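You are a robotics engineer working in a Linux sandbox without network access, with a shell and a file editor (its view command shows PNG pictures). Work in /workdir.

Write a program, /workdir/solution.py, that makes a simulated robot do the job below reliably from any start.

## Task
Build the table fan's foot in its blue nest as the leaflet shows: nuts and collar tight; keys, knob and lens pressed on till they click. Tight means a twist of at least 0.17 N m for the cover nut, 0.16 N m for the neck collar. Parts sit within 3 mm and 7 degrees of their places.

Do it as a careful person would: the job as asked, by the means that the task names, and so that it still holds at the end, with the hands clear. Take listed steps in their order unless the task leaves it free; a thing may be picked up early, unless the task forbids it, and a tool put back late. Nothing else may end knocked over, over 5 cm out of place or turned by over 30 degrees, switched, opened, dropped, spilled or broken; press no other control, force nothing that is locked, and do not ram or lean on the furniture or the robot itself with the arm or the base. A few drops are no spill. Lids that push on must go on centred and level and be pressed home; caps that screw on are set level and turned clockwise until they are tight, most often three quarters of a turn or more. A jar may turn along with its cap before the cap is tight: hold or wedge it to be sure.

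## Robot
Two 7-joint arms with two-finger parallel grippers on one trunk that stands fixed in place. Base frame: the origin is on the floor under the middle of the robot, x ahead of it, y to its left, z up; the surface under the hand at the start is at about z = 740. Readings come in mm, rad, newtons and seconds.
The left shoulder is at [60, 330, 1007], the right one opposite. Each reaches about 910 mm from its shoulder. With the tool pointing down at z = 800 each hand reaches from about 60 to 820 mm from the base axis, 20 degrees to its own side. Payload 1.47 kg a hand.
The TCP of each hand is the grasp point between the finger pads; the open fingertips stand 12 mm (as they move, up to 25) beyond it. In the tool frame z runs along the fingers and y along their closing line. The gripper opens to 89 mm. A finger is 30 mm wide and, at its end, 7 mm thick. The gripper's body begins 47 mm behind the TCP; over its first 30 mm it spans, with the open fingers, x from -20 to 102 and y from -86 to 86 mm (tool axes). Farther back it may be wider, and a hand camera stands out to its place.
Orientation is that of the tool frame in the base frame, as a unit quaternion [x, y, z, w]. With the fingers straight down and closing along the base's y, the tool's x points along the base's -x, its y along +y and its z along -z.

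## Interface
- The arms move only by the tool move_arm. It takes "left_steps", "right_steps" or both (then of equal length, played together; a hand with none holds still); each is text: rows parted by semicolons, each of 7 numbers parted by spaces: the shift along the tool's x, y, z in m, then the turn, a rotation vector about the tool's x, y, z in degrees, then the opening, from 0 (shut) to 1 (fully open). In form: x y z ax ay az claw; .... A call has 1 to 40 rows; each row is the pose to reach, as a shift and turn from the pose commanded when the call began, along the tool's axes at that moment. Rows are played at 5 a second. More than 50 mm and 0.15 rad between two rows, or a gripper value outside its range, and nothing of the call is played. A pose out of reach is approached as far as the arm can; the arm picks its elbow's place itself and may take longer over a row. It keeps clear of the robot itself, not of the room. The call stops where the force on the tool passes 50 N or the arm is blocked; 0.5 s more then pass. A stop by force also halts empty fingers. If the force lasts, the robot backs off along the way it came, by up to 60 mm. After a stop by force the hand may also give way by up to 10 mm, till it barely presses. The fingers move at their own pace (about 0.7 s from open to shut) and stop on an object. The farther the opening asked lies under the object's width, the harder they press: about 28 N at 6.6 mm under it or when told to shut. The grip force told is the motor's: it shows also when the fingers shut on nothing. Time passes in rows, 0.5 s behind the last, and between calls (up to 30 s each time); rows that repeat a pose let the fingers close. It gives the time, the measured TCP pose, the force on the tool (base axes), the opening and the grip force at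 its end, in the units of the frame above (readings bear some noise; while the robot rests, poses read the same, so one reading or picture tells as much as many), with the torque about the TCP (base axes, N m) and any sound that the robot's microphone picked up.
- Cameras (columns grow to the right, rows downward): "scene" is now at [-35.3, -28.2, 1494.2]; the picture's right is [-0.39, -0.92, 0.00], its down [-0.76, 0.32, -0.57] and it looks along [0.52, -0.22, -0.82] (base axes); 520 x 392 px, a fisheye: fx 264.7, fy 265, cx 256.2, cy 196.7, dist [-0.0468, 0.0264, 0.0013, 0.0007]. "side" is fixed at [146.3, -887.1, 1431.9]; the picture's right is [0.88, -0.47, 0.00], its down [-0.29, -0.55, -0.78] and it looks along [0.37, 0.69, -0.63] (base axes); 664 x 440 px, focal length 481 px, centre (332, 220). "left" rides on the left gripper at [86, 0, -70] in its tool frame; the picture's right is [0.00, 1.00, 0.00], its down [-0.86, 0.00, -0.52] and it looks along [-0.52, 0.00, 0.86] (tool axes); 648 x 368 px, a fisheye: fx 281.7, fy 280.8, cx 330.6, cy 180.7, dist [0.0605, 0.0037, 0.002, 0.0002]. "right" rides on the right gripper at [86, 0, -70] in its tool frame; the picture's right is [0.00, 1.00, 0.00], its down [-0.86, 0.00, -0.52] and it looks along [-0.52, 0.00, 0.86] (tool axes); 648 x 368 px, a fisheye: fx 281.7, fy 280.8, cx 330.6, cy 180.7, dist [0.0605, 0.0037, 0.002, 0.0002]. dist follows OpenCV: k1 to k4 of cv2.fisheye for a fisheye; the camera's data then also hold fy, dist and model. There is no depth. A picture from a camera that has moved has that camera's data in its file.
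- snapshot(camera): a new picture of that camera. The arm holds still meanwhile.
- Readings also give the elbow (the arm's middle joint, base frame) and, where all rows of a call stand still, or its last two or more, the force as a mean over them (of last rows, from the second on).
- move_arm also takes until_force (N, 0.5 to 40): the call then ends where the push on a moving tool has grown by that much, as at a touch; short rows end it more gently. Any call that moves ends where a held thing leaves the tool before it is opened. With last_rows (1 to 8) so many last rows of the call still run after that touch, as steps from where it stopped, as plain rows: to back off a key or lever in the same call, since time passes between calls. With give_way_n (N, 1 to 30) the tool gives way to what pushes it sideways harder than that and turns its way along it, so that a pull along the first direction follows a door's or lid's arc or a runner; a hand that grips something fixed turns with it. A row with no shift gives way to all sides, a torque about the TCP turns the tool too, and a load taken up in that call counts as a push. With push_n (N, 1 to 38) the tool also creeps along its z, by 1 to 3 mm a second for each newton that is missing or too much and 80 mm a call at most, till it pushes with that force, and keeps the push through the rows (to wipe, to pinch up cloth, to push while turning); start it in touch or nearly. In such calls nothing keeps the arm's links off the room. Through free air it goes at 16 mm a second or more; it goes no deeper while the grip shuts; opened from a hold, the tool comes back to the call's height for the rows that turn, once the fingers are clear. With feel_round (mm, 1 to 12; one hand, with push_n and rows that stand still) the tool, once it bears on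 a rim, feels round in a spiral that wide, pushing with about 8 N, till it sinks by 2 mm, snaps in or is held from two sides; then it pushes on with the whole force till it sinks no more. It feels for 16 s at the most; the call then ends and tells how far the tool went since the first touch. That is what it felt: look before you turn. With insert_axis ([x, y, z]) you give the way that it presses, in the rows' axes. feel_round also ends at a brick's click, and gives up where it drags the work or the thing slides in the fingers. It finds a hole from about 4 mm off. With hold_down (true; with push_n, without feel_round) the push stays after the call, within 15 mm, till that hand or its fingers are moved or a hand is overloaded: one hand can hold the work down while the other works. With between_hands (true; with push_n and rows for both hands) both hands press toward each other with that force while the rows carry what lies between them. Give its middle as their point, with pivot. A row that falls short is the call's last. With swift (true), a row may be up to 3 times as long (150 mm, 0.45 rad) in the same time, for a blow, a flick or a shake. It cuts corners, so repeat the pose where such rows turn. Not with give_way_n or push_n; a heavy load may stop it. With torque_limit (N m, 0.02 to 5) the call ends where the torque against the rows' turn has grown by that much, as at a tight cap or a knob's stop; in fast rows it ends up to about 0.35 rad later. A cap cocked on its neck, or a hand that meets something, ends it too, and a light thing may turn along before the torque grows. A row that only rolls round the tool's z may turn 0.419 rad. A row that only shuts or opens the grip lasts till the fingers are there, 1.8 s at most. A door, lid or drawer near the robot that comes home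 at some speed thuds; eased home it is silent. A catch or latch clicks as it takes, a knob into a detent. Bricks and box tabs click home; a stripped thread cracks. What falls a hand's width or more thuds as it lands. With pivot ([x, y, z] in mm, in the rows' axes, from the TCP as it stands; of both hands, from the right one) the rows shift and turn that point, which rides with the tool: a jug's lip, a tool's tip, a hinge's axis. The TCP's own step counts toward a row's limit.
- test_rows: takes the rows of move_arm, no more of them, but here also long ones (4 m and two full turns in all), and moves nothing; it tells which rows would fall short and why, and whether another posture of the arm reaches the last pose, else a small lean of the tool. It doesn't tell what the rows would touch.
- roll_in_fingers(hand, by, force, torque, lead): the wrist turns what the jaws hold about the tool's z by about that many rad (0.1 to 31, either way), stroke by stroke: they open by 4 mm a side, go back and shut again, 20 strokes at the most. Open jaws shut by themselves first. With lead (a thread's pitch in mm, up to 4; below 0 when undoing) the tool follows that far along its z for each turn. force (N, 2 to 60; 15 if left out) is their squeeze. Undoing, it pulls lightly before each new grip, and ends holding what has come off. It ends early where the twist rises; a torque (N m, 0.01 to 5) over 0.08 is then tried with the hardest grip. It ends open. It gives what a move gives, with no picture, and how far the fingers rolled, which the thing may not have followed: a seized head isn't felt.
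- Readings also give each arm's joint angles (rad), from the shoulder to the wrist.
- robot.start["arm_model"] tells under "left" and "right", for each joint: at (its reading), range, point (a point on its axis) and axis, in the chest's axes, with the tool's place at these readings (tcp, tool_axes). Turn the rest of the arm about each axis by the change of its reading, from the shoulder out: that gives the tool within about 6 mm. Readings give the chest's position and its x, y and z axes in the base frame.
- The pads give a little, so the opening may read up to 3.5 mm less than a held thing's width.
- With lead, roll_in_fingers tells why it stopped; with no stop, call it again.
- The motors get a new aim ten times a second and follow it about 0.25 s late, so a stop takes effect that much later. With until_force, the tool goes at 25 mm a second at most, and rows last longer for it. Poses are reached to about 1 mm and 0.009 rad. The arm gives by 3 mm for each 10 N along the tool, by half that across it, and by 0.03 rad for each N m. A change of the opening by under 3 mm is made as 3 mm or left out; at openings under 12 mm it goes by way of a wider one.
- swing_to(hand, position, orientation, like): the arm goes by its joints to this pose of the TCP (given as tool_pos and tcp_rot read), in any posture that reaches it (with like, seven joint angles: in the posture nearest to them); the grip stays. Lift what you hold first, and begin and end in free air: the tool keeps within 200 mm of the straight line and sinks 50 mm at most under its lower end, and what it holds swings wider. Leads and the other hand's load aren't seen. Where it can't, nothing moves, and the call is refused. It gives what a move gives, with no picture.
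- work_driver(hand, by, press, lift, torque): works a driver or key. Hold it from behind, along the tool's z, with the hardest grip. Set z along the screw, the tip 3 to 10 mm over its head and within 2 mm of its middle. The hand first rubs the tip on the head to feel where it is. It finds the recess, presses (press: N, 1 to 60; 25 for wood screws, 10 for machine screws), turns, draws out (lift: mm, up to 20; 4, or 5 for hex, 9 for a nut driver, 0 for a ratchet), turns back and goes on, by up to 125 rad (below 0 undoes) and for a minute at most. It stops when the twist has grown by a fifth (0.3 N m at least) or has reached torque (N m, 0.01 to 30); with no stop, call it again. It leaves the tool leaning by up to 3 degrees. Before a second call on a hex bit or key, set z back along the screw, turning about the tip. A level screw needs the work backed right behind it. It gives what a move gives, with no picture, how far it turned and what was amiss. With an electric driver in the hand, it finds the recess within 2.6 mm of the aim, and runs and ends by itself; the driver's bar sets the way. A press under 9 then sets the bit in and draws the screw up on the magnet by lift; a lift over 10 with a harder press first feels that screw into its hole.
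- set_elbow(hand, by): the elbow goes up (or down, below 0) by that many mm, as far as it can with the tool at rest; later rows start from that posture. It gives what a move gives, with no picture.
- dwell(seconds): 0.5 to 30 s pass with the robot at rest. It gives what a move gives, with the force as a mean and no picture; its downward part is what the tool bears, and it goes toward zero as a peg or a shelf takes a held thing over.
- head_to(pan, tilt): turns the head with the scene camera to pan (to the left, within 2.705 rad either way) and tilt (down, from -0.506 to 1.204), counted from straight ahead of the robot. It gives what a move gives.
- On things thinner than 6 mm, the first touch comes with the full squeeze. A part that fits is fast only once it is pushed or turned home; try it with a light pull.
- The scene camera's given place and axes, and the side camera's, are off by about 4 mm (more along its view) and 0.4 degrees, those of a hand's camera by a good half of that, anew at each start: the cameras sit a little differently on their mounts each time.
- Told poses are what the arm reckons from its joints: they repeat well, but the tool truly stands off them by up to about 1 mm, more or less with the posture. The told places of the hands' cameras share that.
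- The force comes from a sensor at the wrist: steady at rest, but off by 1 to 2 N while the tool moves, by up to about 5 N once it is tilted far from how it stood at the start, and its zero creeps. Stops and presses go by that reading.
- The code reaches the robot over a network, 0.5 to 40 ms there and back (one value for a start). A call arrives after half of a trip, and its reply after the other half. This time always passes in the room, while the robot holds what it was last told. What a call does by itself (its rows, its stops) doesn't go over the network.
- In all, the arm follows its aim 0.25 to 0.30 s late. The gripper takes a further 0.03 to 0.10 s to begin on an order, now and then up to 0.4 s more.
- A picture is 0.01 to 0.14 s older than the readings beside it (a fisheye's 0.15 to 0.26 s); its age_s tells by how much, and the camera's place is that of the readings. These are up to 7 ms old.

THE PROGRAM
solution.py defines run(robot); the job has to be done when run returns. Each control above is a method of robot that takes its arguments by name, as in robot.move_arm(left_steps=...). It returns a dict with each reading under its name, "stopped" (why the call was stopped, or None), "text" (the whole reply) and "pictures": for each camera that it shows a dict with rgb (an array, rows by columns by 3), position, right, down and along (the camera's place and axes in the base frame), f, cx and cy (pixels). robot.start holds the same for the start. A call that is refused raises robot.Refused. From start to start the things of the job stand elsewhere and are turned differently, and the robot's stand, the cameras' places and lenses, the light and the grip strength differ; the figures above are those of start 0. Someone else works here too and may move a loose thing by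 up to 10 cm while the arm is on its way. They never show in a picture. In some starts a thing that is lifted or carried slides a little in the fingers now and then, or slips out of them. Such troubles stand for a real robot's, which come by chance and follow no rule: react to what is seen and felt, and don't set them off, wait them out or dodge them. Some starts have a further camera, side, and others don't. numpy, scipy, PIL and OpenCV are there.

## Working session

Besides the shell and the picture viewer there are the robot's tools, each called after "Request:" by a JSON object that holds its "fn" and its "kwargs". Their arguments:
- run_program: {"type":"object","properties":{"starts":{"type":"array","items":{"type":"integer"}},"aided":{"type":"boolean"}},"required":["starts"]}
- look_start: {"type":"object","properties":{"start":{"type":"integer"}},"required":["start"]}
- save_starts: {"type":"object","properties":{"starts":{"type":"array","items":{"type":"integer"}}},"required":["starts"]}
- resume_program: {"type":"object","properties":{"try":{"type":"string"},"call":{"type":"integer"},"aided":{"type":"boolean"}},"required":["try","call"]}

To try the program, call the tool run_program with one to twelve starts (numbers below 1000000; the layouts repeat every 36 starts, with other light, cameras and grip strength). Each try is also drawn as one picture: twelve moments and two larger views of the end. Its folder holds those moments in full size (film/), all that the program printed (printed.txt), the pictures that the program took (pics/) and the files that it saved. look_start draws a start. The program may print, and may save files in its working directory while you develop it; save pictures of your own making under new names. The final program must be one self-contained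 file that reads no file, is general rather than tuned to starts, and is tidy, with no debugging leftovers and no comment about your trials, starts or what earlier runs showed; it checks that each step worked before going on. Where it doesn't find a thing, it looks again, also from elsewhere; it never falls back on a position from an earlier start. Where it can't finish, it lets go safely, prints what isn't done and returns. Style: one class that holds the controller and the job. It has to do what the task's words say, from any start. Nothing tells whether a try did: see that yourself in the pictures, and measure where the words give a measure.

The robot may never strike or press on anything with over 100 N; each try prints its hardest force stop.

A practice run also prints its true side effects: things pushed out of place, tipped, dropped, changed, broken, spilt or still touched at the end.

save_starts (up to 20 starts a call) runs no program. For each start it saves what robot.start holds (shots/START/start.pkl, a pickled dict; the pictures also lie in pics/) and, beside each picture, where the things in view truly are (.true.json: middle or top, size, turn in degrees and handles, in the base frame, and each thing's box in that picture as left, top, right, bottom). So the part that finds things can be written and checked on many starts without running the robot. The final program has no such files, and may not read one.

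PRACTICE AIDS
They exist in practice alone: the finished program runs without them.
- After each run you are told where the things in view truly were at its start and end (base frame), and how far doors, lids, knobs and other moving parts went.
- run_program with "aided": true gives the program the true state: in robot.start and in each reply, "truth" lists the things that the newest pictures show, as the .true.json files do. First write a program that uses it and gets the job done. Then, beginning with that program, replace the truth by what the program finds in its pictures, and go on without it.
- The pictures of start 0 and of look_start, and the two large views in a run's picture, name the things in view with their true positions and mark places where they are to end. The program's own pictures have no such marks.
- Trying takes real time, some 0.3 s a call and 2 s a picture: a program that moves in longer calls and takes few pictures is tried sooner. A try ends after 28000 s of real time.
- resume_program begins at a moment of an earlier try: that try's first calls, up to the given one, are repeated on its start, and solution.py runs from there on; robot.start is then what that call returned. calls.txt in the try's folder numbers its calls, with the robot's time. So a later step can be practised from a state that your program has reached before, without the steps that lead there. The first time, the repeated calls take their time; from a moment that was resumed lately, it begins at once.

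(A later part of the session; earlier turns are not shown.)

```bash
cd /workdir && wc -l src/*.py && cat src/e_job.py
```

```text
  188 src/a_geometry.py
  284 src/b_models.py
  132 src/c_vision.py
  400 src/d_finding.py
  799 src/e_job.py
   52 src/z_debug.py
 1855 total


# --------------------------------------------------------------------------------------- the job

class Trouble(Exception):
    """Something went wrong that another attempt may mend."""


class Impasse(Exception):
    """The job cannot be finished."""


class FanFootBuilder:
    """Controls the two arms and does the job."""

    def __init__(self, robot):
        self.robot = robot
        self.state = robot.start
        self.opening = {hand: FULL_OPENING for hand in HANDS}
        self.mount = {hand: np.eye(4) for hand in HANDS}
        self.nests = {}         # the nest's pose as each arm reckons it
        self.leaflet = None
        self.loose = []         # sightings of the parts on the bench
        self.built = []         # the fitted parts, with their poses in the nest
        self.hand = None        # the hand at work; the other one is parked
        self.load = None        # what it holds
        self.cramped = False    # whether its arm was stopped on a free way
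        self.outdated = False   # whether the bench has to be looked over anew
        self.troubles = 0       # how often the present step has gone wrong
        self.clicked = False    # whether the load was heard to snap home

    # ---- moving

    @property
    def tool(self):
        pose = np.eye(4)
        pose[:3, :3] = Rotation.from_quat(self.state[f'{self.hand}_tcp_rot']).as_matrix()
        pose[:3, 3] = self.state[f'{self.hand}_tool_pos']
        return pose

    @property
    def width(self):
        return self.state[f'{self.hand}_grip_width']

    @property
    def force(self):
        """The force on the tool, in its own axes."""
        return self.tool[:3, :3].T @ self.state[f'{self.hand}_contact_force']

    @property
    def nest(self):
        return self.nests[self.hand]

    def play(self, moves, **options):
        """Plays rows of shifts and turns in the tool's axes; tells why they were stopped."""
        claw = np.clip(self.opening[self.hand] / FULL_OPENING, 0, 1)
        rows = [[*np.divide(move[:3], 1000), *move[3:], claw] for move in moves]
        text = ';'.join(' '.join(f'{number:.5f}' for number in row) for row in rows)
        self.state = self.robot.move_arm(**{f'{self.hand}_steps': text}, **options)
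        self.clicked |= 'snap' in self.state['text']
        if self.load and self.width < self.load.width - 5:
            name = self.load.kind.name
            self.note('  lost at', untwist(self.tool @ self.load.pose))
            self.leave_load(sure=False)
            raise Trouble(f'the {name} slipped out')
        return 'out of reach' if 'out of reach' in self.state['text'] else self.state['stopped']

    def stay(self, rows, **options):
        return self.play([np.zeros(6)] * rows, **options)

    def turn_to(self, goal):
        """The turn about the vertical that leads to the pose, the way round that the wrist allows."""
        hand, start = self.hand, self.tool
        turn = wrap(yaw_of(goal) - yaw_of(start))
        if abs(swing_of(hand, goal)) > MOST_SWING + 5:
            return turn
        wrist = np.degrees(self.state[f'{hand}_joint angles'][6]) * np.sign(SHOULDER[hand][1])
        rough = azimuth(hand, goal[:3, 3]) + swing_of(hand, goal) - azimuth(hand, start[:3, 3]) - wrist
        return rough + wrap(turn - rough)

    def move(self, goal, pace=40.0, rest=0, **options):
        """Goes straight to a pose, by so many mm a row, and rests there for so many rows. Tells why
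        it was stopped, if it was."""
        for _ in range(8):
            start, turn = self.tool, self.turn_to(goal)
            tilt = untwist(inverse(frame(yaw=turn) @ start) @ goal)[3:]
            shift = goal[:3, 3] - start[:3, 3]
            count = int(max(np.linalg.norm(shift) / pace, (abs(turn) + np.linalg.norm(tilt)) / 8)) + 1
            moves = []
            for share in np.arange(1, count + 1) / count:
                pose = frame(yaw=share * turn) @ start @ twist([0, 0, 0, *share * tilt])
                pose[:3, 3] = start[:3, 3] + share * shift
                moves.append(untwist(inverse(start) @ pose))
            last = count + rest <= 40
            stopped = self.play(moves + moves[-1:] * rest if last else moves[:min(40, count // 2)], **options)
            if last or stopped:
                return stopped
        return 'no headway'

    def settle(self, goal, point=(0, 0, 0), within=0.25):
        """Trims the pose till that point of the tool stands over its place in the goal."""
        for _ in range(4):
            off = untwist(inverse(goal) @ self.tool)
            if (np.linalg.norm((carry(self.tool, point) - carry(goal, point))[:2]) < within
                    and abs(off[2]) < 0.7 and np.linalg.norm(off[3:]) < 0.35):
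                return
            self.move(goal, rest=2)

    def push(self, force):
        """Pushes straight down with that force, giving way to the sides."""
        self.stay(5, push_n=force, give_way_n=2)

    def ease(self, idle):
        """Takes the strain off the tool; idle is what the sensor reads in free air."""
        for _ in range(4):
            if np.linalg.norm(self.force - idle) > 2.5:
                self.play([[*((self.force - idle) * GIVE), 0, 0, 0]] * 3)

    def touch(self, goal, pace):
        """Goes down toward the pose till the lightest touch; gives the tool's height there."""
        for _ in range(4):
            before = self.tool[2, 3]
            if not self.move(goal, pace=pace, until_force=2) or before - self.tool[2, 3] < 0.4:
                break
        return self.tool[2, 3]

    @property
    def ceiling(self):
        """The height above which the way is free."""
        tallest = max([TUBE.height + 6] + [top_of(item) for item in self.built])
        return self.nest[2, 3] + tallest + 14

    def safe_height(self, tool):
        """The tool's height at which the fingers and their load pass over everything."""
        return self.ceiling + (tool[2, 3] - (tool @ self.load.pose)[2, 3] if self.load else 26)

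    def rise(self):
        tool = self.tool
        if tool[2, 3] < self.safe_height(tool) - 3:
            self.move(frame(z=6) @ tool, pace=3)
            self.move(at_height(self.tool, self.safe_height(tool)), pace=25)

    def travel(self, goal, rest=0):
        """Goes over everything to the pose, or to above it. The hand turns only where it is away
        from the leaflet and does not lean steeply."""
        self.rise()
        goal = at_height(goal, max(goal[2, 3], self.safe_height(goal)))
        for end in (self.tool, goal):
            via = end
            if is_steep(end):
                outward = end[:2, 3] - SHOULDER[self.hand][:2]
                near = end[:2, 3] - outward * max(1 - 600 / np.hypot(*outward), 0)
                via = tool_frame([*near, self.ceiling + 70], yaw_of(end))
            excess = carry(inverse(self.leaflet), via[:3, 3])[0] + 115
            if excess > 3 and via[2, 3] < self.leaflet[2, 3] + 300:
                via = frame(*-excess * self.leaflet[:2, 0]) @ via
            if via is not end:
                self.go(via)
        self.go(goal, rest=rest)

    def go(self, goal, **options):
        """A move through free air."""
        stopped = self.move(goal, **options)
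        if stopped:
            self.cramped = True
            raise Trouble(f'the arm was stopped: {stopped}')

    def park(self):
        """Takes the hand aside and sets the elbow straight up."""
        position = [380, 1.6 * SHOULDER[self.hand][1], 1020]
        outward = azimuth(self.hand, position)
        goal = tool_frame(position, outward)
        if self.cramped:
            self.move(at_height(self.tool, position[2]))
            self.move(goal)
        elif self.leaflet is not None:
            self.travel(goal)
        self.cramped = False
        try:
            self.state = self.robot.swing_to(
                hand=self.hand, position=position, like=[-abs(np.radians(outward)), 0, 0, 2, 0, 1, 0],
                orientation=Rotation.from_matrix(goal[:3, :3]).as_quat().tolist())
        except self.robot.Refused:
            self.note('NO SWING', np.array(self.state[f'{self.hand}_joint angles']), bool(self.load))
            self.go(goal)

    def use(self, hand):
        """Sets this hand to work, with its arm in a plain posture."""
        joints = self.state[f'{hand}_joint angles']
        if hand != self.hand or self.cramped or abs(joints[2]) > 0.7 or abs(joints[4]) > 2:
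            self.park()
        self.hand = hand

    # ---- looking

    def picture(self):
        picture = self.robot.snapshot(camera=self.hand)['pictures'][self.hand]
        view = remounted(make_view(picture, self.tool, self.width), self.mount[self.hand])
        view.mask = unhidden(view)
        return view

    def picture_from(self, eye, heading, lean=0.0):
        tool = tool_frame((0, 0, 0), heading, lean)
        tool[:3, 3] = eye - carry(tool, CAMERA)
        self.go(tool, rest=3)
        return self.picture()

    def calibrate(self, nest):
        """Finds the nest as this arm reckons it, and how the camera sits on its mount."""
        outward = azimuth(self.hand, nest[:3, 3])
        views = []
        for swing, out, back in ((-100, -10, 70), (0, -70, 70), (0, 40, 70), (100, -10, 70), (140, -70, 50)):
            eye = carry(frame(*nest[:3, 3], outward) @ frame(out, 0, 200, swing), [back, 0, 0])
            views.append(self.picture_from(eye, outward + swing))
        mount = dict(mount_slack=(2, 2, 2, 0.3, 0.3, 0.3), gap=3)
        guesses = [frame(*shift) @ nest for shift in level_grid((0, 0), (24, 24), 0, 12).reshape(-1, 3)]
        first = max((fit(views, NEST, guess, (10, 10, 2, 0, 0, 5), (16, 12, 8, 5), **mount) for guess in guesses),
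                    key=lambda result: result.match)
        if first.match < 0.35:
            raise Trouble('the nest is not where it seemed to be')
        seat = carry(first.pose, [*LAMP_AT, LAMP_SEAT_TOP + tip_depth(0)])
        touch = tool_frame(seat, outward + 90)
        self.opening[self.hand] = 0
        self.go(frame(z=70) @ touch)
        self.go(frame(z=7) @ touch, rest=1)
        self.move(frame(z=-8) @ touch, pace=1, until_force=3)
        nest = frame(z=self.tool[2, 3] - seat[2]) @ first.pose
        self.go(frame(z=70) @ touch)
        views = [remounted(view, first.mount) for view in views]
        second = fit(views, BASE, nest, (10, 10, 0, 0, 0, 5), (6, 4, 3, 2), **mount)
        if second.match < 0.45:
            raise Trouble('the nest was not felt where it was seen')
        self.mount[self.hand] = self.mount[self.hand] @ first.mount @ second.mount
        self.nests[self.hand] = second.pose
        self.note('calibrated', untwist(second.pose), second.match, untwist(self.mount[self.hand]))

    def sweep(self):
        """Pictures of this hand's half of the bench."""
        side = np.sign(SHOULDER[self.hand][1])
        self.opening[self.hand] = FULL_OPENING
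        stations = ((-30, 10), (50, 22), (80, 36))
        return [self.picture_from(self.nest[:3, 3] + [ahead, side * aside, 310], 0, lean)
                for aside, row in ((140, stations), (390, stations[::-1])) for ahead, lean in row]

    def fixed_things(self):
        return [(NEST, self.nest), (OFF_BENCH, self.nest), (LEAFLET, self.leaflet),
                (BENCH_SOCKET, self.nest @ frame(*BENCH_SOCKET_AT, yaw=90))]

    def nest_things(self, nest):
        return [(BASE, nest)] + [(item.kind.shape, nest @ item.pose) for item in self.built]

    def room(self, but=None, daring=0.0):
        """What the planning needs to know of the bench. With daring it keeps so much less
        clearance, and varies its choices."""
        loose = [(item.kind.shape, item.pose) for item in self.loose if item is not but]
        return Record(things=self.fixed_things() + self.nest_things(self.nest) + loose,
                      nest=self.nest, ceiling=self.ceiling, daring=daring)

    def take_stock(self, views, upset=None):
        """Finds the parts on the bench anew, but for those that are known to be astray."""
        kept = [item for item in self.loose if self.astray(item)]
        wanted = [step.kind for step in STEPS[len(self.built):]]
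        self.loose = find_parts(views, wanted, self.nest, self.fixed_things(), kept, upset)

    def sightings_of(self, part):
        return [item for item in self.loose if item.kind.upright is part]

    def forget(self, item):
        self.loose = [other for other in self.loose if other is not item]

    def survey(self, upset=None):
        """Looks over the whole bench anew."""
        self.park()
        views = []
        for hand in HANDS:
            self.use(hand)
            views += self.sweep()
        self.take_stock(views, upset)
        self.outdated = False

    def look_round(self, place):
        """Pictures of a place from three sides."""
        self.use(min(HANDS, key=lambda hand: np.linalg.norm(place - SHOULDER[hand]) - 100 * (hand == self.hand)))
        self.opening[self.hand] = FULL_OPENING
        outward = frame(*place[:2], self.ceiling + 26, azimuth(self.hand, place))
        views = []
        for swing in (-110, 0, 110):
            tools = [outward @ tool_frame((-inward, 0, 0), swing) for inward in range(0, 600, 20)]
            self.travel(next((tool for tool in tools if reaches(self.hand, tool) and clearance(
                carry(tool, hand_points(0, FULL_OPENING)), self.fixed_things()) > 8), tools[-1]), rest=3)
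            views.append(self.picture())
        return views

    def identify(self, views, last, step):
        """The sighting of the step's part near its last one: in its place, flat on the bench, or tilted."""
        seat = self.nest @ self.seat_of(step)
        item = (in_nest(last.pose, self.nest) and find_on_seat(views, step, seat, self.nest_things(self.nest))
                or recognise(views, last, self.nest, self.fixed_things(), self.loose))
        if item and item.score > 0.42:
            return item
        near = (item or last).pose
        floor = self.nest[2, 3] + in_nest(near, self.nest) * (PLATE + 5 if self.pose_of(COVER) is None else DECK)
        other = hunt(views, step.kind, [*near[:2, 3], floor], [(BENCH, self.nest), *self.room().things])
        return other if other and not (item and abs(top_of(other) - top_of(item)) < 4.5) else item

    def examine(self, item, step):
        """Finds out where and how a part has come to lie, and forgets it if it is not near."""
        self.forget(item)
        for _ in range(3):
            last, views = item, self.look_round(item.pose[:3, 3])
            item = self.identify(views, last, step)
            if item is None:
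                return
            self.note('  examined', ([id(k) for k in step.kind.postures] + [id(item.kind)]).index(id(item.kind)) - len(step.kind.postures), untwist(item.pose), (item.pose @ item.kind.lie)[:3, 2], item.score, getattr(item, 'match', 0), getattr(item, 'proof', 0))
< truncated lines 323-483 >
...ies by a light pull whether the load has caught its thread."""
        start = self.tool
        if not any(step.torque and step.kind is self.load.kind.upright
                   and apart(start @ self.load.pose, self.nest @ step.seat) < 8 for step in STEPS):
            return False
        self.move(frame(z=4) @ start, pace=1, until_force=4)
        self.note('  pulled', self.rise_over(start), self.force)
        return self.rise_over(start) < 2.5

    def fetch(self, plan):
        """Sets the load down where it is handier, after a quarter turn if the grip is for that."""
        if self.hangs_on_thread():
            raise Trouble(f'the {self.load.kind.name} hangs on its thread')
        self.rise()
        self.regard_load_as(*once_lifted(self.load.kind, plan.way))
        self.set_down(plan.place)

    def put_back(self):
        """Sets the load down where it was taken or, if that was in the nest, on clear bench. One
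        that has caught its thread is left on it."""
        if self.hangs_on_thread():
            self.leave_load(sure=False)
            return self.release(self.width + 8)
        if self.cramped:
            self.park()
        plan = self.load.plan
        stance = plan.pick
        if not in_nest(stance.pose, self.nest):
            self.regard_load_as(self.load.taken_as, plan.way)
        elif plan.fits:
            stance = stance_to_set_down(self.hand, self.load.kind, plan.way, stance.pose,
                                        [(self.hand, plan.way)], self.room()) or stance
        else:
            stance = plan.place
        self.set_down(stance)

    # ---- fitting

    def seat_of(self, step):
        """The step's place in the nest, following the part that carries it."""
        if step.on is None:
            return step.seat
        planned = next(other.seat for other in STEPS if other.kind is step.on)
        return self.pose_of(step.on) @ inverse(planned) @ step.seat

    def rise_over(self, goal):
        """How much higher the tool stands than the goal."""
        return self.tool[2, 3] - goal[2, 3]

    def probe(self, goal):
        """Rests the load lightly on spots round the goal, where it now bears on a rim, till it
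        sinks in; tells whether it did."""
        rim = self.tool[2, 3]
        for spot in PROBING_SPOTS:
            self.go(at_height(self.tool, rim + 2.5), pace=2)
            self.settle(at_height(goal, rim + 2.5) @ frame(*spot), self.load.pose[:3, 3])
            self.move(at_height(self.tool, rim - 4), pace=1, until_force=2)
            self.note('  tried', np.array(spot), untwist(inverse(goal) @ self.tool), self.force)
            if self.tool[2, 3] < rim - 2:
                return True
        return False

    def lower(self, step, goal, idle):
        """Lowers the load till it has found its way in."""
        def caught(word):
            self.note('  ' + word, untwist(inverse(goal) @ self.tool), self.force - idle)
            return self.clicked or self.rise_over(goal) < step.caught - step.seat[2, 3]

        for _ in range(7):
            self.move(at_height(self.tool, goal[2, 3] - 4), pace=1.2, until_force=3)
            if caught('lowered'):
                return
            rim = self.tool[2, 3]
            self.push(step.nudge)
            self.push(step.nudge)
            self.ease(idle)
            if caught('pushed'):
                return
            if self.tool[2, 3] > rim - 2 and not self.probe(goal):
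                break
        raise Trouble(f'the {step.kind.name} did not go in')

    def press(self, most, idle):
        """Presses ever harder, up to that force, till the click is heard."""
        for force in np.linspace(8, most, most // 5):
            if not self.clicked:
                self.push(force)
                self.note('  press', force, self.tool[2, 3], self.force - idle, self.clicked)
        self.ease(idle)

    def click(self, step, pose, opening, idle):
        """Presses the part home: in the grip, and if that won't do, with the shut fingertips."""
        self.press(24, idle)
        self.release(opening)
        top = tool_frame(carry(pose, [0, 0, step.kind.height + tip_depth(0)]), yaw_of(self.tool))
        for _ in range(2):
            if not self.clicked:
                self.go(frame(z=14) @ top, pace=4)
                self.release(0)
                self.settle(frame(z=6) @ top)
                self.move(frame(z=-3) @ top, pace=1, until_force=4)
                self.press(38, idle)

    def start_thread(self, step, idle):
        """Gives the load a third of a turn without letting go, and tries by a light pull that its
        thread has caught."""
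        def turned(by):
            axis = (self.tool @ self.load.pose)[:3, 3]
            return frame(*axis, by) @ frame(*-axis) @ self.tool

        lacking = 125 - MOST_SWING - swing_of(self.hand, self.tool)
        if lacking > 0:
            self.go(turned(lacking))
        self.move(frame(z=-step.pitch / 3) @ turned(-120), rest=2, torque_limit=3 * step.torque)
        if not self.hangs_on_thread():
            raise Trouble(f'the thread of the {step.kind.name} did not catch')
        self.ease(idle)

    def roll(self, by, **options):
        """Rolls the load between the fingers; gives how far, in rad."""
        self.state = self.robot.roll_in_fingers(hand=self.hand, by=by, force=20, **options)
        self.note('  rolled', self.tool[2, 3], self.state['text'])
        return self.state['fingers rolled']

    def screw(self, step):
        """Turns the part down its thread till a second try finds it tight; takes it off again if it
        binds early or never comes tight."""
        rolled, stops = 0.0, 0
        for _ in range(7):
            turn = self.roll(25, torque=1.6 * step.torque, lead=step.pitch)
            rolled += turn
            stops = 1 + stops * (turn < 0.6) if 'twist' in self.state['text'] else 0
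            if stops == 2:
                break
        if stops == 2 and rolled > 3.5 * np.pi:
            return
        for _ in range(int(rolled / 16) + 1):
            self.roll(-min(rolled + 4, 20), lead=-step.pitch)
        self.stay(5)
        raise Trouble(f'the {step.kind.name} did not screw down')

    def bring_over(self, step, stance, nest):
        """Holds the load just over its place. Gives that place, and the tool's pose for it."""
        part, load = step.kind, self.load
        seat = self.seat_of(step)
        seat = seat @ frame(yaw=wrap(yaw_of(stance.pose) - yaw_of(nest @ seat)))
        if step.torque and apart(self.tool @ load.pose, nest @ seat) < 3:
            return nest @ seat, at_height(self.tool, self.goal_for(nest @ seat)[2, 3])
        over = frame(z=step.entry - step.seat[2, 3] + 8)
        self.travel(self.goal_for(nest @ seat))
        for _ in range(3):
            if self.move(over @ self.goal_for(nest @ seat), pace=5, until_force=4):
                self.go(frame(z=8) @ self.tool, pace=4)
            self.stay(3)
            view = self.picture()
            slide = slide_between(load.view, view, part, load.view.tool @ load.pose)
            self.note('  slide', slide, self.width)
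            if abs(slide) < 1:
                break
            if part is not COVER:
                raise Trouble(f'the {part.name} has slid in the fingers')
            result = fit([view], part.shape, frame(z=-slide) @ self.tool @ load.pose,
                         (2, 2, 3, 1.5, 1.5, 2), (12, 9, 6, 4, 2.5))
            self.note('  refit', result.move, result.match)
            load.view, load.pose = view, inverse(self.tool) @ result.pose
            load.hold = inverse(load.pose)
        held = [(part.shape, self.tool @ load.pose)]
        if part is not COVER:
            nest = self.locate_nest([view], held, step.on)
        if step.on is SWITCH and step is not KEY_TRIAL:
            switch = nest @ self.pose_of(SWITCH)
            stems = fit([view], stems_and_keys(sum(key is item.kind for key in KEYS for item in self.built)),
                        switch, (1, 1, 0, 0, 0, 0.3), (4, 3, 2),
                        held + [(COVER.shape, nest @ self.pose_of(COVER))], gap=1)
            self.note('  stems', stems.move, stems.match)
            nest = stems.pose @ inverse(switch) @ nest
        goal = self.goal_for(nest @ seat)
        self.settle(frame(z=-5) @ over @ goal, load.pose[:3, 3])
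        return nest @ seat, goal

    def try_key(self, step, plan, nest):
        """Rests the key on a stem, too lightly for it to click, and puts it back on the bench.
        Gives how far it slid down."""
        goal = frame(z=step.entry - step.seat[2, 3]) @ self.bring_over(step, plan.place, nest)[1]
        self.go(frame(z=3) @ goal @ frame(y=5), pace=3)
        top = self.touch(frame(z=-3) @ goal @ frame(y=5), 0.6)
        sinking = self.probe(goal) and top - self.touch(at_height(self.tool, top - 10), 0.3)
        self.note('  sinking', sinking, self.force, self.clicked)
        self.move(at_height(self.tool, top + 3), pace=2)
        if sinking < 4.5:
            raise Trouble('the key did not go onto the stem')
        self.put_back()
        return sinking

    def assemble(self, step, plan, nest):
        """Lowers the load into its place, makes it fast and checks that it is."""
        part = step.kind
        seat, goal = self.bring_over(step, plan.place, nest)
        idle, self.clicked = self.force, False
        self.lower(step, goal, idle)
        self.ease(idle)
        if step.torque:
            self.start_thread(step, idle)
            self.screw(step)
        if step.clicks:
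            self.click(step, seat, plan.place.opening, idle)
        else:
            self.release(plan.place.opening)
        self.rise()
        self.opening[self.hand] = FULL_OPENING
        self.go(at_height(goal, self.tool[2, 3]), rest=3)
        pose = self.inspect(step, nest)
        if step.clicks and not self.clicked or pose is None:
            self.loose.append(Record(kind=part, pose=seat, sure=False))
            raise Trouble(f'the {part.name} does not sit in its place')
        self.built.append(Record(kind=part, pose=pose))

    def inspect(self, step, nest):
        """The part's pose in the nest as the camera sees it, or None if it is not in its place."""
        part, seat = step.kind, self.seat_of(step)
        if step.clicks or step.torque:
            return seat
        views = [self.picture()]
        self.go(self.tool @ frame(-70), rest=3)
        views.append(self.picture())
        if part is not COVER:
            nest = self.locate_nest(views, [(part.shape, nest @ seat)])
        result = measure(views, part, nest @ seat, 1.5, 0.3, (6, 4, 2.5), self.nest_things(nest))
        self.note('  inspected', result.move, result.match)
        if result.match > 0.15 and np.hypot(*result.move[:2]) < 3 and abs(result.move[5]) < 7:
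            return at_height(inverse(nest) @ result.pose, seat[2, 3])
        return None

    def carry_out(self, step, action):
        """Takes the step's part and does the action with it, trying anew after any trouble."""
        self.troubles = 0
        for _ in range(24):
            try:
                if self.load:
                    self.put_back()
                item, plan = self.plan(step)
                self.note(step.kind.name, plan.hand, {k: v for k, v in vars(plan.way).items() if k in ('width', 'aside')}, plan.way.lean, plan.fits, untwist(item.pose), plan.merit)
                self.use(plan.hand)
                nest = self.nest
                if step.kind is COVER and plan.fits:
                    self.opening[self.hand] = FULL_OPENING
                    self.travel(plan.place.tool, rest=3)
                    nest = self.locate_nest([self.picture()])
                if self.take(item, plan):
                    if plan.fits:
                        return action(step, plan, nest)
                    self.fetch(plan)
            except (Trouble, self.robot.Refused) as trouble:
                print(f'Trying again: {trouble}')
                self.note('TROUBLE', trouble)
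                self.picture()
                self.troubles += 1
                self.outdated |= self.troubles % 3 == 0
        raise Impasse(f'the {step.kind.name} could not be fitted')

    def set_switch_right(self, step):
        """Turns the fitted switch round till its stems suit the keys."""
        enough = FREE_SINKING
        for _ in range(6):
            sinking = self.carry_out(KEY_TRIAL, self.try_key)
            if sinking > enough:
                return
            enough = min(FREE_SINKING, sinking + 0.7)
            self.loose.append(Record(kind=SWITCH, pose=self.nest @ self.built.pop().pose, sure=True))
            self.carry_out(step, self.assemble)
        raise Impasse('the keys do not suit the switch either way round')

    def note(self, *words):
        pass

    def prepare(self):
        """Finds the nest, the leaflet and the parts."""
        for self.hand in HANDS:
            self.park()
        for pan, tilt in ((0, 0.95), (0.3, 0.8), (-0.3, 0.8), (0, 1.15)):
            self.robot.head_to(pan=pan, tilt=tilt)
            self.robot.dwell(seconds=0.5)
            nest = find_nest(make_view(self.robot.snapshot(camera='scene')['pictures']['scene']), 740)
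            try:
                if nest is None:
                    raise Trouble('the nest is not in sight')
                views = []
                for hand in sorted(HANDS, key=lambda hand: hand != self.hand):
                    self.use(hand)
                    self.calibrate(nest)
                    views += self.sweep()
                self.leaflet = find_leaflet(views, self.nest)
                if self.leaflet is None:
                    raise Trouble('the leaflet is not in sight')
                return self.take_stock(views)
            except (Trouble, self.robot.Refused) as trouble:
                print(f'Looking again: {trouble}')
                self.park()
        raise Impasse('the work place was not found')

    def clear_away(self):
        """Sets down what the hand still holds, and parks it."""
        for _ in range(3):
            try:
                if self.load:
                    self.put_back()
                return self.park()
            except (Trouble, self.robot.Refused) as trouble:
                print(f'The hand is not clear yet: {trouble}')

    def build(self):
        try:
            self.prepare()
            for step in STEPS:
                self.carry_out(step, self.assemble)
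                if step.kind is SWITCH:
                    self.set_switch_right(step)
        except (Impasse, Trouble, self.robot.Refused) as reason:
            print(f'Giving up: {reason}')
            print('Not done:', ', '.join(step.kind.name for step in STEPS[len(self.built):]))
        self.clear_away()


def run(robot):
    FanFootBuilder(robot).build()
```

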